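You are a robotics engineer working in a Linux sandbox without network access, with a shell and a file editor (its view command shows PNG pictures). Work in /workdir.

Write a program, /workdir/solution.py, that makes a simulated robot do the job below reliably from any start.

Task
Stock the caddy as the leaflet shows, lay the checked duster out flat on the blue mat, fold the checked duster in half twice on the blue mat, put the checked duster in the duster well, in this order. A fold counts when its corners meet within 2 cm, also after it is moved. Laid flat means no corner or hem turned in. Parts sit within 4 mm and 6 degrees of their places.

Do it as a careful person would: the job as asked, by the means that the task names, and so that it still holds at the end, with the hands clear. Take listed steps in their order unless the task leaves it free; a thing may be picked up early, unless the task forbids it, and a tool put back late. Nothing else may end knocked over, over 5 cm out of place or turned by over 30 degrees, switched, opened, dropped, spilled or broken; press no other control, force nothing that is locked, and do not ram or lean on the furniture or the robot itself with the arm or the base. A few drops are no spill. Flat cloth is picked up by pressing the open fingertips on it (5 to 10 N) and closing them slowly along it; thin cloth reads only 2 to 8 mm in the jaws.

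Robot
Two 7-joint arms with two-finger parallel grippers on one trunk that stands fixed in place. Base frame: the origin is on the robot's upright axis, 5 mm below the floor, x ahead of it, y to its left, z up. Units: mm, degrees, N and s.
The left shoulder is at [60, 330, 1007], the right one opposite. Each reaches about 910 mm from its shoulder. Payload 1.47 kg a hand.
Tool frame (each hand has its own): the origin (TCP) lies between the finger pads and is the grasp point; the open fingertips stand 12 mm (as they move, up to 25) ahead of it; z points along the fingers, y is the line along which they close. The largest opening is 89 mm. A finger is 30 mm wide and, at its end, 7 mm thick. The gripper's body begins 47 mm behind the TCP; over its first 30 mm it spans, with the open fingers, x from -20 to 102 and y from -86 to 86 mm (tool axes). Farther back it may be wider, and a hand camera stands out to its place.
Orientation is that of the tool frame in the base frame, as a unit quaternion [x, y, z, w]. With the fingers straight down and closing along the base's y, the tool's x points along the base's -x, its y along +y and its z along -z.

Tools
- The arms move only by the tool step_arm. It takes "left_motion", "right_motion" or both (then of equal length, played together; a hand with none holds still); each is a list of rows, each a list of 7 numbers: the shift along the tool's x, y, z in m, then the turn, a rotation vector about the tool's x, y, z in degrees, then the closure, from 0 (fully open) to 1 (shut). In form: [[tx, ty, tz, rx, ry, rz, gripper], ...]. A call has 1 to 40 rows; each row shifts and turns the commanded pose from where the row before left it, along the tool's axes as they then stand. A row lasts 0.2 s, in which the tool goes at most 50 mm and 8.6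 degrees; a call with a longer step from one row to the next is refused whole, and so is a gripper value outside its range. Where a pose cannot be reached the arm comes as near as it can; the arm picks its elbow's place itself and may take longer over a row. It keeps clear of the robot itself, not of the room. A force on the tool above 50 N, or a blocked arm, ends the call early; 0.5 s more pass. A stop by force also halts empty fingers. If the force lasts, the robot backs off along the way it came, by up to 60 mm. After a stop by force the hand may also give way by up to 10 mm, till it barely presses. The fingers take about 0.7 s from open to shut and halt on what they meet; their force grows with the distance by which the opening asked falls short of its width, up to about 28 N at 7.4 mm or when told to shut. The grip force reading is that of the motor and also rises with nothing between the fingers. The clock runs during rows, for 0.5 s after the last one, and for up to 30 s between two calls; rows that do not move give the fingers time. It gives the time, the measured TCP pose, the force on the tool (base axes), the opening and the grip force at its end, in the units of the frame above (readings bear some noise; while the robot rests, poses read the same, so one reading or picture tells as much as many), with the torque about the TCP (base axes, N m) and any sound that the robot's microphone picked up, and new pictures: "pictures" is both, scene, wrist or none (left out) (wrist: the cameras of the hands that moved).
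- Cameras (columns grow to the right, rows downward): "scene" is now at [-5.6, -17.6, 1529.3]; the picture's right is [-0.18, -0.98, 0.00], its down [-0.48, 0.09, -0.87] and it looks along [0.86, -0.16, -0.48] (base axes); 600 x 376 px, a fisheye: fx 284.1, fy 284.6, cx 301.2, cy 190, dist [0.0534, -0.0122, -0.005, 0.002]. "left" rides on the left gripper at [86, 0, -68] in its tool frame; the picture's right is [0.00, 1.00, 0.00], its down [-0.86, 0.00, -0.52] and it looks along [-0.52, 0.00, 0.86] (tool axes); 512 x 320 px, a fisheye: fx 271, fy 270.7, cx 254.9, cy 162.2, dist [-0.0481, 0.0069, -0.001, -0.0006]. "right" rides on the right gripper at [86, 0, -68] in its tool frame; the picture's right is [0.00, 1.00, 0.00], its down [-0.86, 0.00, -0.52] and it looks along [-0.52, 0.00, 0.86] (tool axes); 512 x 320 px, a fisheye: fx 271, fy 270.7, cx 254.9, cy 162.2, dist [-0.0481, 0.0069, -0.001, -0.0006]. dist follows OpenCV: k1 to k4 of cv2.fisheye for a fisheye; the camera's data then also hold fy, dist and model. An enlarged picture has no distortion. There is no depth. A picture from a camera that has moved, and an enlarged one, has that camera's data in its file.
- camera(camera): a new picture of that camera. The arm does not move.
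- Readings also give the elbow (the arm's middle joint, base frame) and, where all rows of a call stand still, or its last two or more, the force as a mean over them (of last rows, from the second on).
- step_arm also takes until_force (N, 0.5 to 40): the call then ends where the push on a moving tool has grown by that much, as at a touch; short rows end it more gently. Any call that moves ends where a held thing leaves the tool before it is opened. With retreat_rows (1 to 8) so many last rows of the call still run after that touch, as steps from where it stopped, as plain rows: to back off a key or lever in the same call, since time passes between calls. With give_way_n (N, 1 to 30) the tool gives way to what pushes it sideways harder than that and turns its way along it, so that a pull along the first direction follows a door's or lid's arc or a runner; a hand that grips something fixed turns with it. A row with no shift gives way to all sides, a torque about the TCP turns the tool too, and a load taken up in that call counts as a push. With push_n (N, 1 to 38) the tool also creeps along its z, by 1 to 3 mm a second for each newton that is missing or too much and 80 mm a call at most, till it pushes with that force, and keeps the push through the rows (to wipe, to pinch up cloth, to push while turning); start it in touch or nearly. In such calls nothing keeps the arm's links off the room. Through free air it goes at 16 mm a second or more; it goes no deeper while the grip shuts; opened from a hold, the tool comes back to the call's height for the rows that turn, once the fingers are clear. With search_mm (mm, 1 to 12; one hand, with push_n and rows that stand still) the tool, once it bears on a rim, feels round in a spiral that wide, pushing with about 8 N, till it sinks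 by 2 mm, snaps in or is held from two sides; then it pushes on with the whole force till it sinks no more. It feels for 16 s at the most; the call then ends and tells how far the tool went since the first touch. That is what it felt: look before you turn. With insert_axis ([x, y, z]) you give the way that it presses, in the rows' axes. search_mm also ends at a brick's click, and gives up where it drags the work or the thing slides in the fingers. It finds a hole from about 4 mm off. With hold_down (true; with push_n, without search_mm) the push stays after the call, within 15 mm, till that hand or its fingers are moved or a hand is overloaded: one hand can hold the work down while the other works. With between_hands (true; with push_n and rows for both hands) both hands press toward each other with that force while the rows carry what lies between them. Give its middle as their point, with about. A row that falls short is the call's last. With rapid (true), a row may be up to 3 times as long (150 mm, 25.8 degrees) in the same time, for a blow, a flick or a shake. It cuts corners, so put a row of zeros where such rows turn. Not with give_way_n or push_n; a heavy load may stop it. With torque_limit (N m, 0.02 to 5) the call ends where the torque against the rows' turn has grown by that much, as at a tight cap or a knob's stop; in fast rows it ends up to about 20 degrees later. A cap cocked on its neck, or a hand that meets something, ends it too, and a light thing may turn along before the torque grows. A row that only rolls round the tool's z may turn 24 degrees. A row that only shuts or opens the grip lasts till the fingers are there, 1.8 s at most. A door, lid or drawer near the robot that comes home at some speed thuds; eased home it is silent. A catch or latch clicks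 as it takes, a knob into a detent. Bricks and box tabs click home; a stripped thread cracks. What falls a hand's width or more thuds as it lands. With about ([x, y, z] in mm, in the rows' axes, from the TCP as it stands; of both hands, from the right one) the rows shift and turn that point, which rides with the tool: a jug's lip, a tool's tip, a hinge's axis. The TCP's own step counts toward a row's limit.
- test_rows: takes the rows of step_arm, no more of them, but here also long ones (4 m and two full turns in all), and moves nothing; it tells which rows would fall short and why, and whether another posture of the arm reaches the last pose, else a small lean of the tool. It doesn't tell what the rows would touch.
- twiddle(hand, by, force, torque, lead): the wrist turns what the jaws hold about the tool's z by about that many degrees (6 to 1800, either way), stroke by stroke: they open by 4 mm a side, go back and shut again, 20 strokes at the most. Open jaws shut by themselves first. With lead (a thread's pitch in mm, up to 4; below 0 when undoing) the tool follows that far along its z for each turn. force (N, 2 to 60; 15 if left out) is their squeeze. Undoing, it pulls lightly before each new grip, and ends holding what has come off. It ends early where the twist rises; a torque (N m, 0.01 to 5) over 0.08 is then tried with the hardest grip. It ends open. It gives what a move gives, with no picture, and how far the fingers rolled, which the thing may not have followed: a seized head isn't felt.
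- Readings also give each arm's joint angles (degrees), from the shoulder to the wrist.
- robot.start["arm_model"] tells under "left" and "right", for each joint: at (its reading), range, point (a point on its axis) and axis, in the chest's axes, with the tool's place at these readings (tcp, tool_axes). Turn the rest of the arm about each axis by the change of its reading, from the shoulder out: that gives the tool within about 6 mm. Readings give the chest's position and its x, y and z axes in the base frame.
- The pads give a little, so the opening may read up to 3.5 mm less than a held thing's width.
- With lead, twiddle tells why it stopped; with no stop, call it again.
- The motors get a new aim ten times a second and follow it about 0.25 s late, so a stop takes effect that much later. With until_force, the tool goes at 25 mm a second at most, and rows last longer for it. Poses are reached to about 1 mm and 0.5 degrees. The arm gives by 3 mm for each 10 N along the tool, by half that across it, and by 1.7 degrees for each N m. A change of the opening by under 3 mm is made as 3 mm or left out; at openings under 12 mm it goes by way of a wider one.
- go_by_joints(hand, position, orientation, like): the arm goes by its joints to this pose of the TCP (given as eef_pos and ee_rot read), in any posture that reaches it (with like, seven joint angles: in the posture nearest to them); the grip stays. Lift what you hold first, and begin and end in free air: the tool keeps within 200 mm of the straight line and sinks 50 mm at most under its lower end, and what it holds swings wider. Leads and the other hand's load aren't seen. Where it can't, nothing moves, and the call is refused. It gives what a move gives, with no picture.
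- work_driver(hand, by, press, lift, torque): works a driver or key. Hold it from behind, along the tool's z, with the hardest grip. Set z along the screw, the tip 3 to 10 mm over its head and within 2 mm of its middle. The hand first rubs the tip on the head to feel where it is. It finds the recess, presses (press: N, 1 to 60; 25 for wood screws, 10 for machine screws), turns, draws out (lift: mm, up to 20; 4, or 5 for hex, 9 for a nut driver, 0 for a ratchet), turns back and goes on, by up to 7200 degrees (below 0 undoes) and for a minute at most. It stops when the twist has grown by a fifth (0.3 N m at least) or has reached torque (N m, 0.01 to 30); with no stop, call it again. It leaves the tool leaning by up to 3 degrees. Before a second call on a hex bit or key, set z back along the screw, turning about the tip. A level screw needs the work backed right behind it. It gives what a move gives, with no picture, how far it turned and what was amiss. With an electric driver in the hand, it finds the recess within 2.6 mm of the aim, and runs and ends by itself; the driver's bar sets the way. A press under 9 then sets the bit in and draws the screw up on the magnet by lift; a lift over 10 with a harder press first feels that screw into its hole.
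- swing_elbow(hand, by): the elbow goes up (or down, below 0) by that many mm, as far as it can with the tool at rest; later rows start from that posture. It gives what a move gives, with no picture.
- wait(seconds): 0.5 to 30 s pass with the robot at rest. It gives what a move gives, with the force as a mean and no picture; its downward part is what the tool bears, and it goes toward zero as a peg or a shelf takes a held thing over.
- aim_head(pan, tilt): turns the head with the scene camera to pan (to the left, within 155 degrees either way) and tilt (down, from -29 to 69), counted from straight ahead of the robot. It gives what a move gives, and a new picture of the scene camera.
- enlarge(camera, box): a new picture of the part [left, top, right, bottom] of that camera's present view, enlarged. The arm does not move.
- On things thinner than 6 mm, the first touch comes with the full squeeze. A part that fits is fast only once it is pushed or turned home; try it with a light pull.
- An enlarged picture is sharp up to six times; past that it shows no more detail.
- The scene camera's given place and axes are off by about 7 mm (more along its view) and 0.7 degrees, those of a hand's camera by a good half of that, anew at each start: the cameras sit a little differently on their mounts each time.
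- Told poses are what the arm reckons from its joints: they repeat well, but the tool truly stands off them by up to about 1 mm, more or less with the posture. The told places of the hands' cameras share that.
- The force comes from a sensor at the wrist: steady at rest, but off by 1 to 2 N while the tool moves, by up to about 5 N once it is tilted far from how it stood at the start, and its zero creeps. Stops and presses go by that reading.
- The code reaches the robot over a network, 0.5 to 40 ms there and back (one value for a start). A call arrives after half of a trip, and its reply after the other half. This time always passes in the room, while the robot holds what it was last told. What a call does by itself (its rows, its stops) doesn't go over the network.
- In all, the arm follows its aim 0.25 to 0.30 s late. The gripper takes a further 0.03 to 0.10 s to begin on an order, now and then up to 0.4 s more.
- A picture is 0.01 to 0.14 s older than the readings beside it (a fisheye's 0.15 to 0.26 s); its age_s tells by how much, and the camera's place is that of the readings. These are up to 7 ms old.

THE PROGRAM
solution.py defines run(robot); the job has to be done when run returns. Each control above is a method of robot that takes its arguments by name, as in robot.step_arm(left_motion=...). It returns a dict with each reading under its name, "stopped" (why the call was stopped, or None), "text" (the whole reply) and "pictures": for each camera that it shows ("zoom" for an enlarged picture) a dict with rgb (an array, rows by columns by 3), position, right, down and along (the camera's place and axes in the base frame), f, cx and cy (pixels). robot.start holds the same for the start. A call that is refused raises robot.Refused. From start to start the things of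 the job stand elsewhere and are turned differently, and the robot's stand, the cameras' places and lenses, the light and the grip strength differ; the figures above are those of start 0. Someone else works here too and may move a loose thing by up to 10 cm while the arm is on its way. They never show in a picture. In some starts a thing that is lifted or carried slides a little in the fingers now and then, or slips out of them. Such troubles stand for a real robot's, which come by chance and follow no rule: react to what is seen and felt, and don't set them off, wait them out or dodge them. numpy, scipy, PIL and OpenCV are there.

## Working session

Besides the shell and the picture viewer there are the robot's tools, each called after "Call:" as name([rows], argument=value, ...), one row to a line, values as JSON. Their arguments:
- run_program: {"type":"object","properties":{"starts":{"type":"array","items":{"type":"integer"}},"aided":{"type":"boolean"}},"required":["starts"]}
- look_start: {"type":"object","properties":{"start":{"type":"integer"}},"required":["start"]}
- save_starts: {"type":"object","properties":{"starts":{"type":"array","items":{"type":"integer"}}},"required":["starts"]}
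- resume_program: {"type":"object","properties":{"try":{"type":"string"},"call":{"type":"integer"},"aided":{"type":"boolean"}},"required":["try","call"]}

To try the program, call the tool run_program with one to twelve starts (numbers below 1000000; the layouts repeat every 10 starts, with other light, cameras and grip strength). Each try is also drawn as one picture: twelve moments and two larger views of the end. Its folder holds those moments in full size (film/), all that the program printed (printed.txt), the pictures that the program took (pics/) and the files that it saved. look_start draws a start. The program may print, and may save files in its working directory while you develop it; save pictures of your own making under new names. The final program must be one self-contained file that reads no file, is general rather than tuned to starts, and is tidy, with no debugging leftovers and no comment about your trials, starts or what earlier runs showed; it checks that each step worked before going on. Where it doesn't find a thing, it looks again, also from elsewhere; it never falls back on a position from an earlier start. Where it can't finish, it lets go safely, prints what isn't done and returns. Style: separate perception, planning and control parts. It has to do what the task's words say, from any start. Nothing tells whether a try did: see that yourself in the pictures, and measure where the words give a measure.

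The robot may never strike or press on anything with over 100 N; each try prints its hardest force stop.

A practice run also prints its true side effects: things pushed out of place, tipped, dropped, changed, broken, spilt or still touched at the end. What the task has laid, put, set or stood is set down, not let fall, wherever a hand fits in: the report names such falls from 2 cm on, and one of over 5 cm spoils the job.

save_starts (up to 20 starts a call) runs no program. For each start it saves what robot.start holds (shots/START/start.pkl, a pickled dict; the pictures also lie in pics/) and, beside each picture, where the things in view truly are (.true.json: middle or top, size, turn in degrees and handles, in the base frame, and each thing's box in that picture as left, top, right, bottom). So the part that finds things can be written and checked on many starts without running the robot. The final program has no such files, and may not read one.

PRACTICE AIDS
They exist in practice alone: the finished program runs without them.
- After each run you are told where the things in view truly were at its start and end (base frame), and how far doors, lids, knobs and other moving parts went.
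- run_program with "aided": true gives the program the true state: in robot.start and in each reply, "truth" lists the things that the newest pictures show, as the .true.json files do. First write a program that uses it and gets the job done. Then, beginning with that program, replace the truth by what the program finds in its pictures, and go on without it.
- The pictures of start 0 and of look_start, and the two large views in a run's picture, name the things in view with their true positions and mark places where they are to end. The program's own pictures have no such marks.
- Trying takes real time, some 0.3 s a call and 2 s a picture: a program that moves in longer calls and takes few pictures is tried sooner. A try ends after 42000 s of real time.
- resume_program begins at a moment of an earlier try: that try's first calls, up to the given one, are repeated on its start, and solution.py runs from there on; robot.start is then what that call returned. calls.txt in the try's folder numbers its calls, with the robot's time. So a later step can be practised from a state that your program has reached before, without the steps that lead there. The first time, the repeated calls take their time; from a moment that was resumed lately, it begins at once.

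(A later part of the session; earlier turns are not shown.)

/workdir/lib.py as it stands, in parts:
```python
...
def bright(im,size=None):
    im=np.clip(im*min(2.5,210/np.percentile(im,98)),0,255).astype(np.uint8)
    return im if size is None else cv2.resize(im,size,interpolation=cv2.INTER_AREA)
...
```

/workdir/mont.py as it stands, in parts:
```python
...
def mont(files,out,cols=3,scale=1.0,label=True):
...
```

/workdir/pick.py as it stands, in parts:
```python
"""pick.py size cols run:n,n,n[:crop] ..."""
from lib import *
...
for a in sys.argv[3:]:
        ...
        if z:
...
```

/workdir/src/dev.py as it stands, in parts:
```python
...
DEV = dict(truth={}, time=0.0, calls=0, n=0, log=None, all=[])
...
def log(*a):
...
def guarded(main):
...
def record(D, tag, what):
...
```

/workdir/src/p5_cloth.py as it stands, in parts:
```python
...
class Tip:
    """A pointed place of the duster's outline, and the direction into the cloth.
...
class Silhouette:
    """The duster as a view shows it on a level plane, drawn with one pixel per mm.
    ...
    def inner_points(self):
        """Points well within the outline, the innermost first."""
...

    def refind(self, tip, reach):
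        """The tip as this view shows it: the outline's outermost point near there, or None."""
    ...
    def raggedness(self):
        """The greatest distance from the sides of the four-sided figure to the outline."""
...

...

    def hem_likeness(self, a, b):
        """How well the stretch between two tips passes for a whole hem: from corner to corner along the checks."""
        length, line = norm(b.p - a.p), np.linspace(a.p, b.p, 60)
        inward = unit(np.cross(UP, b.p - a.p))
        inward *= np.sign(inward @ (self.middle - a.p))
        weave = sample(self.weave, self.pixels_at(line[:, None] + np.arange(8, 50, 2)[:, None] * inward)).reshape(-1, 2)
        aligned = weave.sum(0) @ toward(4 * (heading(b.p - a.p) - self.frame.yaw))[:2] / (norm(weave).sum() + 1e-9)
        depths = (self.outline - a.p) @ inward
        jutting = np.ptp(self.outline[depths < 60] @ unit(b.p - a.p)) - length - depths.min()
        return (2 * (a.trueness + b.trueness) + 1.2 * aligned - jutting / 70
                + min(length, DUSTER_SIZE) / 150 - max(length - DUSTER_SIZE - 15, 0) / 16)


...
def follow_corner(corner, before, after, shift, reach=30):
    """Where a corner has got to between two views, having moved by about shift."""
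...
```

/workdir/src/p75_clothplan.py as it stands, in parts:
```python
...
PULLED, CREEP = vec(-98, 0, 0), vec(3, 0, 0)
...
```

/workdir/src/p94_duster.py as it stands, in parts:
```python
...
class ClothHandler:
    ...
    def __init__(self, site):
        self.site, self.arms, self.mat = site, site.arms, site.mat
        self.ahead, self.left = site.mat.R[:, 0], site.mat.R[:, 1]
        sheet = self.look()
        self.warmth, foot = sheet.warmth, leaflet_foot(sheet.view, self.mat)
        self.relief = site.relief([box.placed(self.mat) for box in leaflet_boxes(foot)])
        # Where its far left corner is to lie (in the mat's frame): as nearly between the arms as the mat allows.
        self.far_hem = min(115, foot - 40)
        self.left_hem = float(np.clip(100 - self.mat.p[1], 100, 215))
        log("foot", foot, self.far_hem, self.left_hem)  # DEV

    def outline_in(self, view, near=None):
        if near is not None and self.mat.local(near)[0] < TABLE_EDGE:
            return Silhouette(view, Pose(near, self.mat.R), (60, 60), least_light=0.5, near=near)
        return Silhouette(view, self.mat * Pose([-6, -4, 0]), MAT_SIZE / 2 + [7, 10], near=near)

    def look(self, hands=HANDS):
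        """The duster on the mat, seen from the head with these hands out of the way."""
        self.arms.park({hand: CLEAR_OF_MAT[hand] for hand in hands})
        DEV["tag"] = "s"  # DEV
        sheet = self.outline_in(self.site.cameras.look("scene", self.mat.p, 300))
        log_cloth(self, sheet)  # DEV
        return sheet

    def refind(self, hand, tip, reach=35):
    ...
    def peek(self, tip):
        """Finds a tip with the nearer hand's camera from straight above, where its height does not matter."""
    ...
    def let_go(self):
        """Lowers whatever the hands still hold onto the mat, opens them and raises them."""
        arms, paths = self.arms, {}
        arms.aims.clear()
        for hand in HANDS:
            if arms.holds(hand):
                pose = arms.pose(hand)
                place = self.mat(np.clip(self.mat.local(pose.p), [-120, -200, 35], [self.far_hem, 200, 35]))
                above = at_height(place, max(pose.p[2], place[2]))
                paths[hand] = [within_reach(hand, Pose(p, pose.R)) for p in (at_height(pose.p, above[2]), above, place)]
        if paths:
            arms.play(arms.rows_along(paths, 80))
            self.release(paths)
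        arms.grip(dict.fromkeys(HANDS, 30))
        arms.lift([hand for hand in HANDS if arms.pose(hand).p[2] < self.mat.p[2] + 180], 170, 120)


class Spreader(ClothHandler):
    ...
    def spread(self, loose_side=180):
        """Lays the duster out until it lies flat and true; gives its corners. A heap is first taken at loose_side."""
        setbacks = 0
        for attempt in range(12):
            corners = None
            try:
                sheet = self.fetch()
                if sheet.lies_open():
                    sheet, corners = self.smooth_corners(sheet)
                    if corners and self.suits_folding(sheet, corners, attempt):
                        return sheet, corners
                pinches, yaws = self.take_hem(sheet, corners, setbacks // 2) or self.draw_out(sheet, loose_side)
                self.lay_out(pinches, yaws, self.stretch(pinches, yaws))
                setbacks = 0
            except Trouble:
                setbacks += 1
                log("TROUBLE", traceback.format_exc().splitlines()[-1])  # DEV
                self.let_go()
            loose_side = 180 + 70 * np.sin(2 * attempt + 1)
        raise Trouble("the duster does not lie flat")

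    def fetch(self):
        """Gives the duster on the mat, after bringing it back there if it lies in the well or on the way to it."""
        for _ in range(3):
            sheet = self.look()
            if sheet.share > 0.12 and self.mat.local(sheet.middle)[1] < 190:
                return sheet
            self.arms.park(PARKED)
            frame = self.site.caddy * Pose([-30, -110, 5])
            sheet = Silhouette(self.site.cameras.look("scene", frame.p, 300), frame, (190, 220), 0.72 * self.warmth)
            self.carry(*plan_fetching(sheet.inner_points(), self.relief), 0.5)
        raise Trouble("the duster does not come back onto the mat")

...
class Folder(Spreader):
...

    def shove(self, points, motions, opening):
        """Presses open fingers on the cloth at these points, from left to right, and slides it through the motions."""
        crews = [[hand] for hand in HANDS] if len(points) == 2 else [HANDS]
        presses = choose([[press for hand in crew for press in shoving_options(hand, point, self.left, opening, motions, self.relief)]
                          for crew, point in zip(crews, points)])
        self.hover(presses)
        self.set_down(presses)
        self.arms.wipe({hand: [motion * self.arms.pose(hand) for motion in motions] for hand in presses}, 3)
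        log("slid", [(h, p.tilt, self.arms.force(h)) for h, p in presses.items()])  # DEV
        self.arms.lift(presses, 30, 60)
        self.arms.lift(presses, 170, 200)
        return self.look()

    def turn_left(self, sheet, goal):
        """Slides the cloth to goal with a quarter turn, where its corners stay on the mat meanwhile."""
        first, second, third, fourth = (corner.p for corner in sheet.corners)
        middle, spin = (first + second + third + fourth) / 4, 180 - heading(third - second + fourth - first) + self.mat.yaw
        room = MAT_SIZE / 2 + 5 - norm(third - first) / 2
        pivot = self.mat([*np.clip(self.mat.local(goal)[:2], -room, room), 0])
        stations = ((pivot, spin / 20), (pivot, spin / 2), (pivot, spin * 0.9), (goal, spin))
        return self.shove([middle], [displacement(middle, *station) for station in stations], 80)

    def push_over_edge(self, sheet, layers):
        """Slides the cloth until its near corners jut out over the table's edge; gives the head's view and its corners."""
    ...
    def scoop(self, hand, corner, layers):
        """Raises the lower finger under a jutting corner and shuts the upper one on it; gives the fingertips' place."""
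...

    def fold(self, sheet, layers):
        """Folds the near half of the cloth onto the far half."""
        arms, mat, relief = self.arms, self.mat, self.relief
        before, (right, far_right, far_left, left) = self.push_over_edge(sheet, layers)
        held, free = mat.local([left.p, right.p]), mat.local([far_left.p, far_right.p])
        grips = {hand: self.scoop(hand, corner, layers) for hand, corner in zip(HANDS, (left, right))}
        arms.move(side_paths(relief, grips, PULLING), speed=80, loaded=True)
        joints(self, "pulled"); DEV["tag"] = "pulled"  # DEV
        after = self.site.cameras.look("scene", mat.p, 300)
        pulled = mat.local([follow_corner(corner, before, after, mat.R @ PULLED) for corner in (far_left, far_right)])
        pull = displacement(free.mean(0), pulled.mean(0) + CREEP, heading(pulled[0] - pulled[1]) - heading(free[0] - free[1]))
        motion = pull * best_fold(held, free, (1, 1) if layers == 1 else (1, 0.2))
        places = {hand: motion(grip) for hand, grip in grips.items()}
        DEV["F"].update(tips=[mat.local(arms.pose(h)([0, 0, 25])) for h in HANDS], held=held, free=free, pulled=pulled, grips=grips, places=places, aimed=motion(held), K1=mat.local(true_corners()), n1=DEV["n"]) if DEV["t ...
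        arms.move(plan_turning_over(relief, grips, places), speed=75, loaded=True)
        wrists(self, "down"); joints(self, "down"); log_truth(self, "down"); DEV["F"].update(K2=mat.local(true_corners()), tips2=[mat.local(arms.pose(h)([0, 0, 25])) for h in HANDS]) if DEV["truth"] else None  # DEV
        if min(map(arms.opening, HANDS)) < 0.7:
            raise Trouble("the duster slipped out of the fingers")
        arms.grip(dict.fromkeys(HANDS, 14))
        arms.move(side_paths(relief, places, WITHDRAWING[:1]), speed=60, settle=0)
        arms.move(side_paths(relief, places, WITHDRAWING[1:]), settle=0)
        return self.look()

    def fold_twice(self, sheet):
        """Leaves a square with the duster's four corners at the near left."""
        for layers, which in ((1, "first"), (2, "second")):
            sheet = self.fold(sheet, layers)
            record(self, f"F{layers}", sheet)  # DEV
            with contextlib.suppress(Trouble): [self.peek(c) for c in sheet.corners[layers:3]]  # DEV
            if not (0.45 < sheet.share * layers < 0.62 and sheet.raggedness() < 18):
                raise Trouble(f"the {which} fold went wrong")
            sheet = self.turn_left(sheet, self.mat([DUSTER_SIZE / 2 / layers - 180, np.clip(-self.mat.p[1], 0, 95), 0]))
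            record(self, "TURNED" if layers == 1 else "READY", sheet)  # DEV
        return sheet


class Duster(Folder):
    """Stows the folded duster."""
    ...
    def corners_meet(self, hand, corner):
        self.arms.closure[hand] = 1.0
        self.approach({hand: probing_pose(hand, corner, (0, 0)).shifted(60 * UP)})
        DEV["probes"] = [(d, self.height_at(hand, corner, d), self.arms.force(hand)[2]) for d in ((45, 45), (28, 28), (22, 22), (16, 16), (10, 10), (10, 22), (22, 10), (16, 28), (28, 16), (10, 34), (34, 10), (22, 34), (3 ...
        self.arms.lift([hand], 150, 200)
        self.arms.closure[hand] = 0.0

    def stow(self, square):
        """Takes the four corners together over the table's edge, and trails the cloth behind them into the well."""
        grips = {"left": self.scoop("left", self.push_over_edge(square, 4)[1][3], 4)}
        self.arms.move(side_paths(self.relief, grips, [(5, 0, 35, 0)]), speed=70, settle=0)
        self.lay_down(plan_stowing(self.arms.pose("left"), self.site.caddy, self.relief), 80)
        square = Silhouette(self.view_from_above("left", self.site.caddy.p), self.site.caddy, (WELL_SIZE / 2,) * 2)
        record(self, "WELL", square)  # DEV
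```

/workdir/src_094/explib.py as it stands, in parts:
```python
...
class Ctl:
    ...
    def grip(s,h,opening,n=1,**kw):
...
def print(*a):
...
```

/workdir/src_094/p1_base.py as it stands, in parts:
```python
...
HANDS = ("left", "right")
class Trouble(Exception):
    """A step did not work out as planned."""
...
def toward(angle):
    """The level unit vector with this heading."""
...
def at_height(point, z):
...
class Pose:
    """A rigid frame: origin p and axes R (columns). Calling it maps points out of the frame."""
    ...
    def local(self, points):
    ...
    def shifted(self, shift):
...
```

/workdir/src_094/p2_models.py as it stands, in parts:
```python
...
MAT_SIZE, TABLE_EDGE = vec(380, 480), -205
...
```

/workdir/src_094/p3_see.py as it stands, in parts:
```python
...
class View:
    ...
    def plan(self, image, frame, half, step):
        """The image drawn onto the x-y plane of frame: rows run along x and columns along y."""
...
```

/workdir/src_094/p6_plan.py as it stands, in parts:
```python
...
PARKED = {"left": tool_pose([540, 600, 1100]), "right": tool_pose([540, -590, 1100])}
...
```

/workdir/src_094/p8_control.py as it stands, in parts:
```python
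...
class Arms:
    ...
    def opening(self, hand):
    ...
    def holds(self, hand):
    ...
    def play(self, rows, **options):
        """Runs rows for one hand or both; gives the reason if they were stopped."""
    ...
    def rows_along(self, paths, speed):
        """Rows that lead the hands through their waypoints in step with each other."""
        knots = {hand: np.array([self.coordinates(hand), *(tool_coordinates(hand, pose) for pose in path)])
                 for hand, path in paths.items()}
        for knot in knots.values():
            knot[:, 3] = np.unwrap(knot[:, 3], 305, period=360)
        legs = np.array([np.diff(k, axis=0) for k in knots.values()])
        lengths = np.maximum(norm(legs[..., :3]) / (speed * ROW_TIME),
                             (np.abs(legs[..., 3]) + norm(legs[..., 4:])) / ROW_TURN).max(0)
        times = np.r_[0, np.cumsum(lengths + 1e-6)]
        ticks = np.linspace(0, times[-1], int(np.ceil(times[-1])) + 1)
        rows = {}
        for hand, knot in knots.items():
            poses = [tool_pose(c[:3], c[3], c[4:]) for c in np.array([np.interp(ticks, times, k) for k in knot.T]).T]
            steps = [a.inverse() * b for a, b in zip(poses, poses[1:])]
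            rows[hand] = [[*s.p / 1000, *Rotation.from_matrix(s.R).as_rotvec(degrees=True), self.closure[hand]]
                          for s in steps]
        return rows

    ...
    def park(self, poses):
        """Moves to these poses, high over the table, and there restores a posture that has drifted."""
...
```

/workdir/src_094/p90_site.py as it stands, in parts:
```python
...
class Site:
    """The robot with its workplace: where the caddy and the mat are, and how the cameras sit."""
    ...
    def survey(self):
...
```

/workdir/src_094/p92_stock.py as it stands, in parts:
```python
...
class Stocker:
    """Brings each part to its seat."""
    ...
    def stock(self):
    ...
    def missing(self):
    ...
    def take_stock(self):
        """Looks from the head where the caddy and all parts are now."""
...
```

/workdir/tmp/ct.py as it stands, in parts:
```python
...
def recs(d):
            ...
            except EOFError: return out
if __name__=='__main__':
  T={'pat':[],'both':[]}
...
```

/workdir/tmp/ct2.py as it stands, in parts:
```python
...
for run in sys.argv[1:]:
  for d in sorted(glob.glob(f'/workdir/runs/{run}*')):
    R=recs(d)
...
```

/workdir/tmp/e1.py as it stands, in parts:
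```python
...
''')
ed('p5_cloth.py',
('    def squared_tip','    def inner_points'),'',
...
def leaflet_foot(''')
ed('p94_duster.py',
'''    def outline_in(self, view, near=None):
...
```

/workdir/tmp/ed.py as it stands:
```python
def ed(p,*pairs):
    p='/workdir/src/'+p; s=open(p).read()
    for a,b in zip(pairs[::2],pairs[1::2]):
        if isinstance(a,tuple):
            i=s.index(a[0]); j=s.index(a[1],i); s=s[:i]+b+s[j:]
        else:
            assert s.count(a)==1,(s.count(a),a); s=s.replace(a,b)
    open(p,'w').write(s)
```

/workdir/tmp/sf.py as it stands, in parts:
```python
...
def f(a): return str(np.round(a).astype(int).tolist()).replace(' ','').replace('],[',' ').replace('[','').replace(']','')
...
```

```bash
cd /workdir && cut -c1-330 runs/095_start89/log.txt | grep -v '^  \(File\|  \)'; python3 pick.py 240 5 095_start89:5,6,7,8,9,10,11,12,13,14,15,16,17,18,19
```

```text
c3 t642 site 094_start89
c5 t646 LOOK 1 share 0.99 [272 293 290 278] rag 8 | [[-172,-114,14],[-155,155,2],[125,152,1],[108,-138,14]] open 0.94 top 14
c5 t646 foot 190.00 115 164.42
c7 t647 LOOK 2 share 0.99 [272 293 290 278] rag 8 | [[-172,-114,14],[-155,155,2],[125,152,1],[108,-138,14]] open 0.94 top 14
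c17 t666 slid [[left 0.00 [0.8 0.4 2.9]] [right 0.00 [1.3 0.3 3.3]]]
c21 t672 LOOK 5 share 0.95 [272 293 272 277] rag 4 | [[-223,-116,15],[-215,155,-4],[64,162,1],[60,-127,14]] open 0.94 top 15
c31 t694 J low [[11 32 11 129 110 42 -70] [-50 15 27 77 -7 89 -24]]
c32 t694    under [10] [[-223,-116,15],[-215,155,-4],[64,162,1],[60,-127,14]] open 0.94 top 15 [[-218.9   97.6  -11.1] [-213.2 -511.2  341.8]] [84.70 88.90] [[0.  0.2 0.1] [ 0.3 -0.1  0.4]]
c34 t696    scooped [11] [[-223,-116,15],[-213,154,19],[64,162,1],[60,-127,14]] open 0.94 top 19 [[-223.6   96.4   28.2] [-213.2 -511.2  341.8]] [84.70 88.90] [[-0.2  0.2  0.1] [ 0.1 -0.1  0.4]]
c37 t701    shut [12] [[-223,-116,15],[-211,153,21],[64,162,1],[60,-127,14]] open 0.94 top 21 [[-223.2  125.7    3.1] [-213.2 -511.2  341.8]] [2.10 88.90] [[-0.1  0.4  0.2] [ 0.1 -0.1  0.5]]
c39 t708 J low [[7 30 8 129 91 48 -64] [-34 38 36 129 67 38 -60]]
c40 t708    under [13] [[-223,-116,15],[-211,153,21],[64,162,1],[60,-127,14]] open 0.94 top 21 [[-223.2  125.6    3.2] [-217.8  -64.7  -11.3]] [2.10 84.70] [[-0.2  0.1  0.1] [-1.6 -1.   2. ]]
c42 t710    scooped [14] [[-220,-113,22],[-211,153,21],[64,162,1],[60,-127,14]] open 0.94 top 22 [[-223.2  125.6    3.1] [-223.9  -63.4   28.2]] [2.10 84.70] [[-0.3  0.4  0.1] [ 0.  -0.3  0.7]]
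c45 t715    shut [15] [[-219,-117,20],[-211,153,21],[64,162,1],[60,-127,14]] open 0.94 top 21 [[-223.2  125.6    3.1] [-224.4  -91.4    2.9]] [2.10 1.80] [[-0.3  0.3  0.1] [-0.1 -0.3  0.8]]
c46 t717 J pulled [[8 9 12 146 94 48 -25] [-36 15 30 141 60 59 -22]]
c47 t717 follow 1.00
c47 t717 follow 0.99
c48 t724    down None  [[-22.9 134.3  15.3] [-13.9 -81.2  15. ]] [2.10 1.80] [[-0.1  0.   0. ] [-0.1 -0.5  0.5]]
c48 t724 J down [[8 46 4 97 87 45 136] [-9 63 12 67 49 68 147]]
c49 t724    down 17 [[-22,-107,32],[-42,158,33],[-22,168,1],[-35,-119,14]] open 0.48 top 36
c53 t731    off left [634.1 166.4 968.6 104.2   4.1 -55.9] 92.74 113.57 146.07 [28.70 40.60 -37.80 95.80 83.10 82.00 175.30] [left hand out of reach, approached as far as the arm can: row 1 (row 1: joint 7 at its end (1 is at the shoulder); short by 3.0 mm and 7.0 degrees)]
c53 t731 Traceback (most recent call last):
<run_path>.Trouble: the left hand fell short of its aim
```

View /workdir/tmp/a.png

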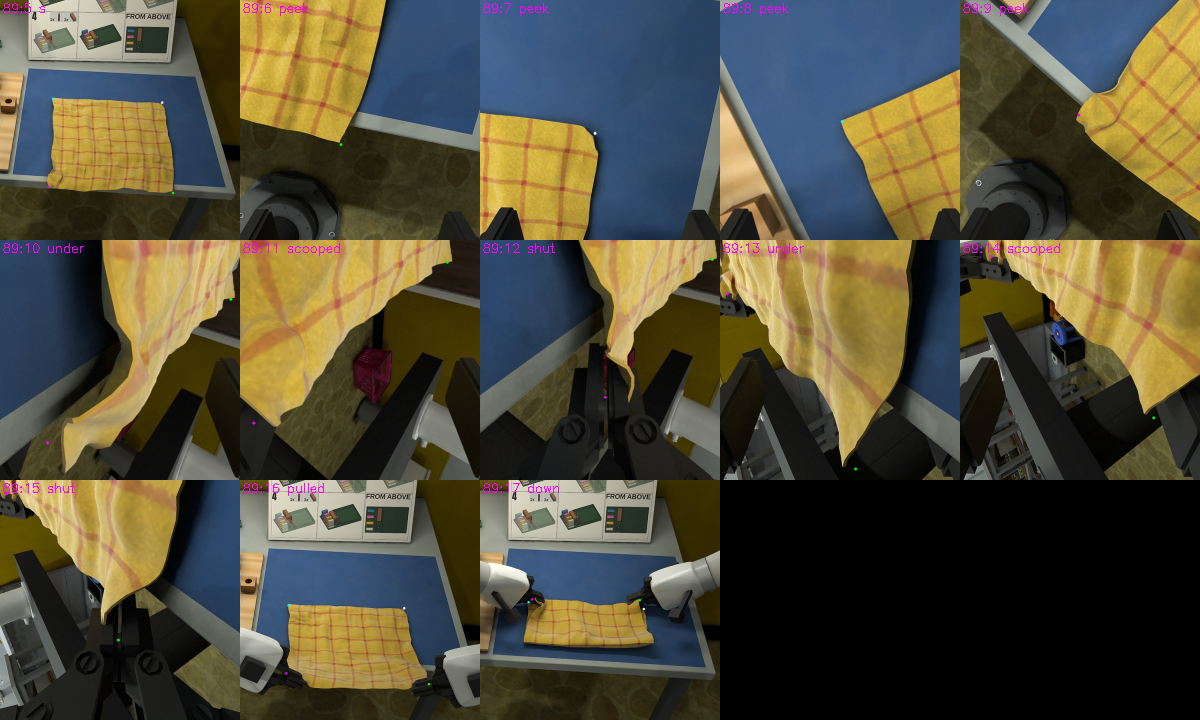

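```bash
cd /workdir && python3 - <<'E'
import sys; sys.path.insert(0,'/workdir/tmp')
from ed import ed
ed('p8_control.py','''            knot[:, 3] = np.unwrap(knot[:, 3], 305, period=360)
''','''            for last, this in zip(knot, knot[1:]):
                this[3] -= 360 * np.trunc((this[3] - last[3]) / 305)
''')
from sf import *
run='095_start89'; v0=lv(run,5); M=v0.mat
for n in (5,6,7,8,9,16,17): print(n,f(M.local(tk(lv(run,n)))))
K=tk(v0); C=[]
for n,k,w in ((6,0,45),(7,3,135),(8,2,225),(9,1,315)):
    t=Tip(at_height(K[k],M.p[2]),toward(M.yaw+w)); v=lv(run,n); S=Silhouette(v,Pose(t.p,M.R),(60,60),least_light=.5,near=t.p+8*t.inward); c=S.refind(t,35); C.append(c); print(M.local(c.p),c.bluntness)
print([M.local(follow_corner(c,v0,lv(run,16),M.R@PULLED)) for c in C[1:3]])
ims=[bright(lv(run,n).plan(lv(run,n).raw,M*Pose([-120,20,0]),(200,200),1.0))[::-1,::-1] for n in (5,16,17)]
mont(ims,'tmp/a.png',3)
E
```

```text
5 -223,-116,15 -215,155,-4 64,162,1 60,-127,14
6 -223,-116,15 -215,155,-4 64,162,1 60,-127,14
7 -223,-116,15 -215,155,-4 64,162,1 60,-127,14
8 -223,-116,15 -215,155,-4 64,162,1 60,-127,14
9 -223,-116,15 -215,155,-4 64,162,1 60,-127,14
16 -294,-120,84 -289,156,82 -32,167,1 -32,-121,14
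17 -22,-107,32 -42,158,33 -22,168,1 -35,-119,14
[-221.03 -112.61    0.  ] 10.28125
[  56.89 -123.71    0.  ] 12.09375
[ 64.54 161.26   0.  ] -1.59375
[-217.32  155.77    0.  ] 0.083984375
follow 0.99
follow 1.00
[array([ -37.69, -117.94,    0.  ]), array([-33.1 , 166.25,   0.  ])]
```

View /workdir/tmp/a.png

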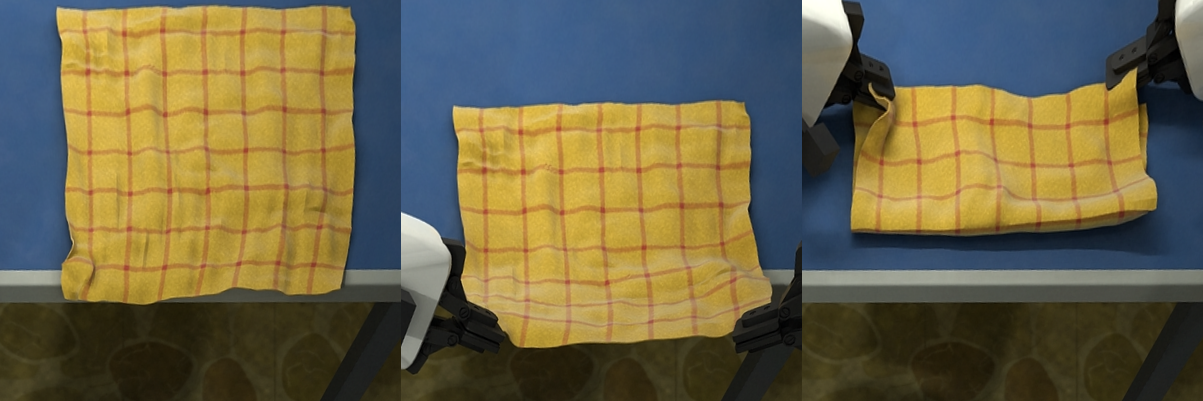

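```bash
cd /workdir && python3 - <<'E'
import sys; sys.path.insert(0,'/workdir/tmp')
from ed import ed
ed('p94_duster.py','''        if near is not None and self.mat.local(near)[0] < TABLE_EDGE:
            return Silhouette(view, Pose(near, self.mat.R), (60, 60), least_light=0.5, near=near)
''','''        """The duster on the mat; near the table's front edge, with what juts out over it."""
        if near is not None and self.mat.local(near)[0] < TABLE_EDGE + 30:
            return Silhouette(view, self.mat * Pose([TABLE_EDGE + 35, -4, 0]), (90, MAT_SIZE[1] / 2 + 10), 0.25, 0.5, near)
''')
E
cat > tmp/sf.py <<'E'
import sys; sys.path.insert(0,'/workdir/tmp')
from ct import *
def f(a): return str(np.round(a).astype(int).tolist()).replace(' ','').replace('],[',' ').replace('[','').replace(']','')
def folds(run,tag):
  for d in sorted(glob.glob(f'/workdir/runs/{run}*')):
    for r in recs(d):
        if r['tag']!=tag: continue
        F=r['F']; K1=F['K1']; o=np.argsort(K1[:,0]); held,free=o[:2],o[2:]
        if tag=='F1': held=held[np.argsort(-K1[held,1])]; free=free[np.argsort(-K1[free,1])]; s=[0,1]
        else: s=[0,0]
        yield d,r,F,held,free,s
if __name__=='__main__':
 for tag in ('F1','F2'):
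  T=[]
  for d,r,F,held,free,s in folds(sys.argv[1],tag):
        G=np.array([F['grips'][h] for h in HANDS]); jaw=(F['held']-G)*[-1,1,1]
        row=[(F['K0'][held]-F['held'][s]),F['K2'][held]-np.array(F['tips2'])[s]-jaw[s],(r['K']-F['K2'])[held],F['K1'][free]-F['pulled'][s],(r['K']-F['K1'])[free],(F['aimed']-F['pulled'])[s],r['K'][held]-r['K'][free]]; T.append(row)
        if len(sys.argv)<3: print(d[-3:].strip('t'),tag,F['n0'],*F['op'],*[n+' '+f(a if n=='|ERR' else a[:,:2]) for n,a in zip(('peek','|jaw','|rel','|trk','|moved','|aimed','|ERR'),row)])
  if len(T)>2:
    for n,m,s in zip(('peek','jaw','rel','trk','moved','aimed','ERR'),np.median(T,0),1.48*np.median(np.abs(T-np.median(T,0)),0)): print('  ',n,f(m),'+-',f(s),end=';')
    print()
E
./mk.sh exp/none.py 'DEV["shots"]=("shut",); D.stow(D.fold_twice(D.look()))'
```

```text
(no output)
```

Call:
resume_program(try="094_start89", call=303, aided=true)

```text
start 89: the program ran to its end; ended at 949 s after 151 calls; force stops 0; side effects: none; picture: runs/096_start89/film.png
truly, at the start (base frame, mm): chalk carton middle [485.0, 726.0, 747.0], turned 35.0 degrees; chalk carton middle [528.0, 544.0, 789.0], turned -86.0 degrees; chalk carton middle [535.0, 456.0, 789.0], turned -86.0 degrees; chalk carton middle [541.0, 368.0, 789.0], turned -86.0 degrees; board rubber middle [581.0, 165.0, 762.0], turned 116.0 degrees; chalk holder middle [707.0, 210.0, 798.0], turned -86.0 degrees; checked duster middle [790.0, -103.0, 752.0], its own corners [[773.0, -45.0, 736.0], [697.0, -81.0, 742.0], [850.0, -187.0, 736.0], [838.0, -42.0, 736.0]], 30% lying open; blue mat top [714.0, -64.0, 735.0], turned -86.0 degrees; duster well top [715.0, 366.0, 751.0], turned -86.0 degrees
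truly, at the end (base frame, mm): chalk carton middle [722.0, 582.0, 794.0], turned -85.0 degrees; chalk carton middle [620.0, 574.0, 794.0], turned -86.0 degrees; chalk carton middle [775.0, 586.0, 794.0], turned -86.0 degrees; chalk carton middle [671.0, 578.0, 794.0], turned -86.0 degrees; board rubber middle [749.0, 506.0, 769.0], turned 95.0 degrees; chalk holder middle [636.0, 498.0, 805.0], turned -4.0 degrees; checked duster middle [735.0, 354.0, 758.0], its own corners [[795.0, 430.0, 757.0], [796.0, 430.0, 759.0], [794.0, 432.0, 762.0], [799.0, 430.0, 757.0]], 25% lying open; blue mat top [714.0, -64.0, 735.0], turned -86.0 degrees; duster well top [715.0, 366.0, 751.0], turned -86.0 degrees; caddy kit board middle [662.0, 434.0, 753.0], turned -86.0 degrees; blackboard caddy middle [710.0, 437.0, 764.0], turned -86.0 degrees; school t-shirt middle [954.0, 400.0, 771.0], its own corners (two of the hem, then the upper outer ends) [[873.0, 399.0, 737.0], [948.0, 423.0, 737.0], [978.0, 304.0, 736.0], [888.0, 469.0, 738.0]], the middle of its top edge [1050.0, 355.0, 737.0], 17% lying open
```

```bash
cd /workdir && grep -E "RESULT|off|Trouble|STOPPED|Error" runs/096_start89/log.txt | cut -c1-300; python3 tmp/sf.py 096
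```

```text
c8 t650    off right [ 513.1 -219.2  851.3   13.7   19.4    4.7] 3.24 0.21 325.36 [-10.60 1.00 24.00 145.90 -2.10 13.10 1.50] []
c26 t681    off right [ 540. -590. 1100.    0.    0.    0.] 3.15 0.46 60.00 [-43.30 14.70 18.30 77.40 -4.50 88.60 -25.00] []
c50 t734 RESULT F1 12.00 
c63 t763 RESULT TURNED 12.00 
c77 t793    off left [446.4 -48.1 851.3 -44.4  14.3 -14. ] 4.04 0.33 251.97 [23.80 12.80 20.10 130.40 -11.50 17.80 8.60] []
c102 t846    off left [ 671.   100.5  790.6 -175.8    4.1  -55.9] 3.36 0.50 112.99 [4.60 47.80 1.60 89.50 70.30 58.50 141.70] []
c105 t854 RESULT F2 9.00 
c116 t877 RESULT READY 7.00 
c136 t917    off right [433.    6.2 851.3  42.   14.9  13.4] 3.10 0.36 290.10 [-4.00 8.90 44.50 138.20 -18.50 16.20 13.50] []
c151 t949 RESULT WELL 7.00 [[117,487,22],[118,487,24],[116,489,27],[121,487,22]] open 0.25 top 41
89 F1 5 2.1 1.8 peek 5,1 -3,-3 |jaw -10,-1 -6,-3 |rel 9,8 12,-5 |trk 1,0 3,-4 |moved 5,2 4,-3 |aimed 1,-9 5,7 |ERR -6,-5,9 3,6,-2
89 F2 20 2.4 2.4 peek 0,1 3,-5 |jaw -1,-5 -13,-5 |rel 4,10 12,10 |trk 1,2 6,-1 |moved -1,2 0,4 |aimed 4,2 4,2 |ERR 5,1,8 -5,2,1
```

```bash
cd /workdir; sed -n '/^class Stocker/,$p' src/p92_stock.py; sed -n 1,40p src/p1_base.py
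```

```text
class Stocker:
    """Brings each part to its seat."""

    def __init__(self, site):
        self.site, self.arms, self.cameras = site, site.arms, site.cameras
        self.tiles = {}

    def stock(self):
        tries = dict.fromkeys(PARTS, 0)
        self.take_stock()
        while part := next((part for part in self.missing() if tries[part] < TRIES_PER_PART), None):
            tries[part] += 1
            try:
                self.bring(part)
            except Trouble:
                log("TROUBLE", traceback.format_exc().splitlines()[-1])  # DEV
                self.let_go()
            self.take_stock()

    def missing(self):
        poses = self.site.parts
        return [part for part in PARTS if part not in poses or not part.is_seated(poses[part], self.site.caddy)]

    def tile(self, y):
        if y not in self.tiles:
            DEV["tag"] = "tile"  # DEV
            self.tiles[y] = self.cameras.look("scene", self.site.caddy([-60, y, 20]), 280)
        return self.tiles[y]

    def take_stock(self):
        """Looks from the head where the caddy and all parts are now."""
        site = self.site
        self.arms.park(PARKED)
        self.tiles.clear()
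        site.follow_caddy(self.tile(TILE_PLACES[0]))
        for part in PARTS:
            self.look_for(part, ((self.tile(y), propped) for propped in (False, True) for y in TILE_PLACES))
        log("STOCK", DEV["n"], off_truth(site.caddy, "duster well"), " ".join(f"{p.colour}:{DEV['scores'][p]:.2f}{'S' * (p not in self.missing())}/{part_error(p, site.parts.get(p))}" for p in PARTS))  # DEV

    def look_for(self, part, searches):
        """Goes through the searches until one shows the part for sure, and notes its likeliest pose."""
        site, best = self.site, (LIKELY, None)
        for view, propped in searches:
            score, pose = self.find(part, [view], propped)
            if score > best[0] and view.within(view.project(part.box(pose).corners())).all():
                best = score, pose
                if score > SURE or part.is_seated(pose, site.caddy):
                    break
        site.parts.pop(part, None)
        if best[1]:
            site.parts[part] = best[1]
        DEV.setdefault("scores", {})[part] = best[0]  # DEV

    def find(self, part, views, propped):
        site = self.site
        hints = part.usual_poses(site.caddy) + [pose for known, pose in site.parts.items() if known is part]
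        return find_part(part, views, hints, site.relief(without=part, margin=0), site.obstacles(without=part), propped)

    def sweep(self):
        """Searches with the hands' cameras, which see behind what hides a part from the head."""
        for hand, spots in (("left", ((-150, 0), (50, 0), (50, 280), (-150, 280))), ("right", ((-150, -260), (30, -260)))):
            for spot in spots:
                place = self.site.caddy([*spot, 0])
                self.arms.travel({hand: tool_pose(place + [-40, 0, OVER_ALL_PARTS + 60], 0, (15, 0))}, settle=3)
                view = self.cameras.look(hand, place, 220)
                yield from ((view, propped) for propped in (False, True))
            self.arms.park(PARKED)

    def bring(self, part):
        """Moves a part to its seat, or to where it can be gripped better."""
        if part not in self.site.parts:
            self.look_for(part, self.sweep())
            self.arms.park(PARKED)
        if part not in self.site.parts:
            raise Trouble(f"the {part.name} is not to be seen")
        relief = self.site.relief(without=part, margin=0)
        transfer = self.inspect(part, relief)
        hold = self.pick(part, transfer)
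        ends = transfer.pick, transfer.place
        level = carrying_height(transfer.hand, part, transfer.grasp, ends, relief)
        self.arms.move({transfer.hand: [*(Pose(at_height(end.p, level), end.R) for end in ends),
                                        transfer.place.shifted((part.mouth + STRAIGHT_RISE) * UP)]}, speed=110, settle=3)
        self.put(part, transfer, hold, relief)
        self.site.parts[part] = transfer.goal

    def inspect(self, part, relief):
        """Looks at the part from two sides, one of them close above, and plans its transfer."""
        site, place, best = self.site, self.site.parts[part].p, (0.0, None)
        draft = plan_stocking(part, site.parts[part], site.caddy, relief)
        DEV["tag"] = "close"  # DEV
        hand, views = draft.hand, [self.cameras.look("scene", place, 130)]
        self.arms.closure[hand] = 0.0
        for spin in (0, -np.copysign(100, wrist_roll(hand, draft.pick))):
            yaw = tool_coordinates(hand, draft.pick)[3] + spin
            above = tool_pose(at_height(place, site.caddy.p[2] + OVER_ALL_PARTS), yaw)
            self.arms.travel({hand: [above.shifted(40 * UP), above]}, settle=3)
            DEV["tag"] = "above"  # DEV
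            views.append(self.cameras.look(hand, place, 120))
            best = max(best, self.find(part, views[-2:], propped=bool(spin)), key=lambda found: found[0])
            log("inspect", DEV["n"], part.name, best[0], part_error(part, best[1], True))  # DEV
            if best[0] > SURE:
                break
        if best[0] < LIKELY:
            raise Trouble(f"the {part.name} is not where it was")
        site.parts[part] = best[1]
        transfer = plan_stocking(part, best[1], site.caddy, relief)
        if transfer.hand != hand:
            self.arms.park(PARKED)
        return transfer

    def pick(self, part, transfer):
        """Grips the part and lifts it; gives its presumed pose in the tool's frame."""
        arms, hand, pose, width = self.arms, transfer.hand, transfer.pick, transfer.grasp.width
        log("pick", hand, width, transfer.grasp.tool([0, 0, fingertip_lead(width)]), tool_coordinates(hand, pose)[3:], tool_coordinates(hand, transfer.place)[3:], self.site.caddy.local(transfer.goal.p))  # DEV
        arms.closure[hand] = closure_for(width + PICK_SLACK)
        arms.move({hand: Pose(at_height(pose.p, self.site.caddy.p[2] + OVER_ALL_PARTS), pose.R)})
        arms.touch(hand, [within_reach(hand, pose.shifted(rise * UP)) for rise in (STRAIGHT_RISE, 0)], 4)
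        log("   at", arms.pose(hand).p - pose.p, angle_between(arms.pose(hand).R, pose.R), arms.force(hand))  # DEV
        if norm(arms.pose(hand).p - pose.p) > 4:
            raise Trouble("something is in the fingers' way")
        arms.grip({hand: width - part.squeeze}, rows=4)
        hold = transfer.grasp.tool.inverse().shifted(arms.pose(hand).local(pose.p) * (1, 0, 1))
        arms.move({hand: pose.shifted(STRAIGHT_RISE * UP)}, speed=45, settle=0)
        log("   held", arms.opening(hand), arms.state[f"{hand}_grip_force"], arms.force(hand))  # DEV
        if abs(arms.opening(hand) - width + 1) > 3.5:
            raise Trouble(f"the {part.name} is not between the fingers")
        return hold

    def put(self, part, transfer, hold, relief):
        """Sets the part down as it sits in the jaws by now; if it does not go home, it goes into the well."""
        arms, hand, width = self.arms, transfer.hand, transfer.grasp.width
        goal = transfer.place * transfer.grasp.tool.inverse()
        for attempt in range(3):
            sure, hold = self.check_hold(part, hand, hold)
            place = goal * hold.inverse()
            if not (sure and has_room(hand, place.shifted(2 * UP), width, RELEASE_SLACK, relief)):
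                break
            above = within_reach(hand, place.shifted((part.mouth + 8) * UP))
            arms.touch(hand, above, 5)
            if self.lower(hand, place, feel=attempt > 0):
                return self.release(hand)
            arms.move({hand: above.shifted(10 * UP)}, speed=45, settle=3)
        self.set_aside(hand, resting_place(hand, part, hold, width, self.site.caddy, relief))

    def check_hold(self, part, hand, hold):
        """Whether the hand's camera shows how the part sits, and its pose in the tool's frame: hold, unless it has slid."""
        tool = self.arms.pose(hand)
        DEV["tag"] = "held"  # DEV
        score, seen = held_part(part, self.cameras.look(hand, tool(hold.p), 85), tool, hold, self.site.obstacles(part))
        log("   hold", DEV["n"], score, seen([0, 0, -part.size[2] / 2]) - hold([0, 0, -part.size[2] / 2]), angle_between(seen.R, hold.R), "true", part_error(part, tool * hold, True), "seen", part_error(part, tool * seen))  # DEV
        return score > 0.45, seen if norm(part.box(seen).corners() - part.box(hold).corners()).max() > 2.5 else hold

    def lower(self, hand, place, feel):
        """Lowers the held part gently, and may feel for the opening; tells whether it got all the way down."""
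        arms = self.arms
        for force, speed in ((4, 12), (8, 6)):
            arms.touch(hand, place.shifted(-UP), force, speed)
            log("   lowered", arms.pose(hand).p - place.p, arms.force(hand), arms.state["stopped"] is not None)  # DEV
            if arms.pose(hand).p[2] <= place.p[2] + 4:
                return True
        if feel:
            arms.play({hand: arms.still(hand, 8)}, push_n=8, search_mm=4, insert_axis=(-arms.pose(hand).R[2]).tolist())
            log("   felt", arms.pose(hand).p - place.p, arms.force(hand), arms.state["text"].splitlines()[-1][:200])  # DEV
        return arms.pose(hand).p[2] <= place.p[2] + 6

    def set_aside(self, hand, place):
        level = self.site.caddy.p[2] + OVER_ALL_PARTS + 70
        self.arms.move({hand: [Pose(at_height(pose.p, level), pose.R) for pose in (self.arms.pose(hand), place)]}, speed=110)
        self.arms.touch(hand, within_reach(hand, place), 3)
        self.release(hand)

    def release(self, hand):
        arms = self.arms
        arms.grip({hand: arms.opening(hand) + RELEASE_SLACK + 1}, rows=3)
        arms.lift([hand], STRAIGHT_RISE, 45)
        arms.lift([hand], max(self.site.caddy.p[2] + OVER_ALL_PARTS + 20 - arms.pose(hand).p[2], 1), 150)

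    def let_go(self):
        """Frees the hands after a mishap: what one still holds is put into the well."""
        arms = self.arms
        for hand in HANDS:
            if arms.opening(hand) > MAX_OPENING * (1 - arms.closure[hand]) + 1.5:
                with contextlib.suppress(Trouble):
                    self.set_aside(hand, tool_pose(self.site.caddy([0, 0, 25]), tool_coordinates(hand, arms.pose(hand))[3]))
            if arms.pose(hand).p[2] < self.site.caddy.p[2] + OVER_ALL_PARTS:
                self.release(hand)
"""Stock a blackboard caddy, then spread, fold and stow the checked duster.

Lengths are in mm and angles in degrees, in the robot's base frame unless said otherwise.
The file has five parts: models of the things, perception, planning, control and the job.
"""
import contextlib
import functools
import itertools
from dataclasses import dataclass, replace

import cv2
import numpy as np
from scipy import ndimage
from scipy.spatial.transform import Rotation

# ======================================================================================
# Geometry and models of the things
# ======================================================================================

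UP = np.array([0.0, 0.0, 1.0])
HANDS = ("left", "right")


class Trouble(Exception):
    """A step did not work out as planned."""


def vec(*values):
    return np.array(values, float)


def norm(v):
    return np.linalg.norm(v, axis=-1)


def unit(v):
    v = np.asarray(v, float)
    return v / np.maximum(norm(v), 1e-9)[..., None]
```

```bash
cd /workdir && python3 - <<'E'
import sys; sys.path.insert(0,'/workdir/tmp')
from ed import ed
s=open('src/p94_duster.py').read()
i=s.index('    def shove('); j=s.index('    def turn_left'); shove=s[i:j]
ed('p94_duster.py',shove,'',
'    def let_go(self):',shove+'    def let_go(self):',
'''            if arms.holds(hand):
                pose = arms.pose(hand)
                place''','''            pose = arms.pose(hand)
            if np.all(self.mat.local(pose.p)[::2] < (TABLE_EDGE, 50)):
                arms.grip({hand: max(arms.opening(hand), 30)})
                arms.play(arms.rows_along({hand: [pose.shifted(-40 * self.ahead)]}, 50))
            elif arms.holds(hand):
                place''',
'''"""Lowers whatever the hands still hold onto the mat, opens them and raises them."""''',
'''"""Frees the hands: they back away from the table's edge, or lower what they hold onto the mat, and rise."""''',
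'''                return sheet
            self.arms.park(PARKED)''','''                depths = self.mat.local(sheet.outline)[:, 0]
                if np.sum(depths < TABLE_EDGE + 5) > 100 and depths.max() < self.far_hem - 25:
                    return self.shove(sheet.inner_points()[:1], [Pose(45 * self.ahead)], 80)
                return sheet
            self.arms.park(PARKED)''',
'''"""Gives the duster on the mat, after bringing it back there if it lies in the well or on the way to it."""''',
'''"""Gives the duster on the mat, after bringing it back from the table's edge, the well or the way to it."""''',
'''    def fold(self, sheet, layers):''','''    def take_corners(self, sheet, layers, hands):
        """Grips the near corners by their faces; gives the head's view and the corners from before, and the grips."""
        for _ in range(3):
            if not sheet.has_layers(layers):
                break
            try:
                view, corners = self.push_over_edge(sheet, layers)
                return view, corners, {hand: self.scoop(hand, corners[k], layers) for hand, k in zip(hands, (3, 0))}
            except Trouble:
                log("TROUBLE", traceback.format_exc().splitlines()[-1])  # DEV
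                self.let_go()
                sheet = self.fetch()
        raise Trouble("the duster's corners could not be taken")

    def fold(self, sheet, layers):''',
'''        before, (right, far_right, far_left, left) = self.push_over_edge(sheet, layers)
''','''        before, (right, far_right, far_left, left), grips = self.take_corners(sheet, layers, HANDS)
''',
'''        grips = {hand: self.scoop(hand, corner, layers) for hand, corner in zip(HANDS, (left, right))}
''','',
'''            if not (0.45 < sheet.share * layers < 0.62 and sheet.raggedness() < 18):''','''            if not sheet.has_layers(2 * layers):''',
'''        grips = {"left": self.scoop("left", self.push_over_edge(square, 4)[1][3], 4)}
''','''        if DEV.get("probe"): c = self.peek(square.corners[3]); self.corners_meet("left", c); DEV["v1"] = self.mat.local(c.p); square = self.look(); record(self, "PROBED", square)  # DEV
        grips = self.take_corners(square, 4, ["left"])[2]
''',
'''((45, 45), (28, 28), (22, 22), (16, 16), (10, 10), (10, 22), (22, 10), (16, 28), (28, 16), (10, 34), (34, 10), (22, 34), (34, 22), (4, 28), (28, 4), (-12, -12))''',
'''((45, 45), (26, 26), (19, 19), (12, 12), (5, 5), (12, 26), (26, 12), (4, 26), (26, 4), (30, -15))''',
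'''        record(self, "WELL", square)  # DEV''','''        record(self, "WELL", square)  # DEV
        if not square.has_layers(4):
            raise Trouble("the duster does not lie folded in the well")''')
ed('p5_cloth.py','''    def hem_likeness(''','''    def has_layers(self, layers):
        """Whether the outline is that of the duster, neatly laid in so many layers."""
        return 0.9 < self.share * layers < 1.24 and self.raggedness() < 18

    def hem_likeness(''')
E
cat > src/p96_run.py <<'E'


# ======================================================================================
# The job: all of it
# ======================================================================================

STEPS = ("stocking the caddy", "laying the duster out flat", "folding it twice", "putting it in the well")
DUSTER_TRIES = 4


class Job:
    """Takes the steps in their order, and counts those that are done."""

    def __init__(self, robot):
        self.site, self.done = Site(robot), 0
        DEV["site"] = self.site  # DEV

    def work(self):
        self.site.survey()
        stocker = Stocker(self.site)
        stocker.stock()
        if stocker.missing():
            raise Trouble("not in place: " + ", ".join(part.name for part in stocker.missing()))
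        self.done = 1
        log("STOCKED")  # DEV
        self.tidy_duster(Duster(self.site))

    def tidy_duster(self, duster):
        """Whatever goes wrong with the duster, it is laid out anew."""
        for attempt in range(DUSTER_TRIES):
            try:
                self.done = 1
                sheet = duster.spread(-45 if attempt else 180)
                self.done = 2
                square = duster.fold_twice(sheet)
                self.done = 3
                duster.stow(square)
                self.done = 4
                return
            except Trouble:
                log("TROUBLE!", traceback.format_exc().splitlines()[-1])  # DEV
                duster.let_go()
                if attempt == DUSTER_TRIES - 1:
                    raise

    def clear_hands(self):
        with contextlib.suppress(Trouble):
            self.site.arms.closure.update(dict.fromkeys(HANDS, 0.0))
            self.site.arms.park(PARKED)


def run(robot):
    job = Job(robot)
    try:
        job.work()
    except Trouble as trouble:
        print(f"Not done: {', '.join(STEPS[job.done:])} ({trouble}).")
    job.clear_hands()
E
python3 - <<'E'
import sys; sys.path.insert(0,'/workdir/tmp')
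from ed import ed
ed('p94_duster.py','''                        return sheet, corners
                pinches''','''                        record(self, "FLAT", corners); log("FLAT")  # DEV
                        return sheet
                pinches''','''"""Lays the duster out until it lies flat and true; gives its corners. A heap is first taken at loose_side."""''','''"""Lays the duster out until it lies flat and true. A heap is first taken at loose_side."""''')
E
cat > exp/f4.py <<'E'
def main(robot):
    J = Job(robot); DEV["probe"] = True; DEV["shots"] = ("shut",)
    J.work(); log("DONE"); S = Stocker(J.site); S.take_stock(); log("STILL", [p.name for p in S.missing()])
    if DEV["time"] < 1000:
        D = Duster.__new__(Duster); D.__dict__ = DEV["D"].__dict__
        D.stow(D.fold_twice(D.spread(-45))); log("DONE")
run = guarded(main)
E
python3 - <<'E'
import sys; sys.path.insert(0,'/workdir/tmp')
from ed import ed
ed('p94_duster.py','log("foot", foot,','DEV["D"] = self; log("foot", foot,')
E
./build.sh exp/f4.py
```

```text
2709 solution.py
```

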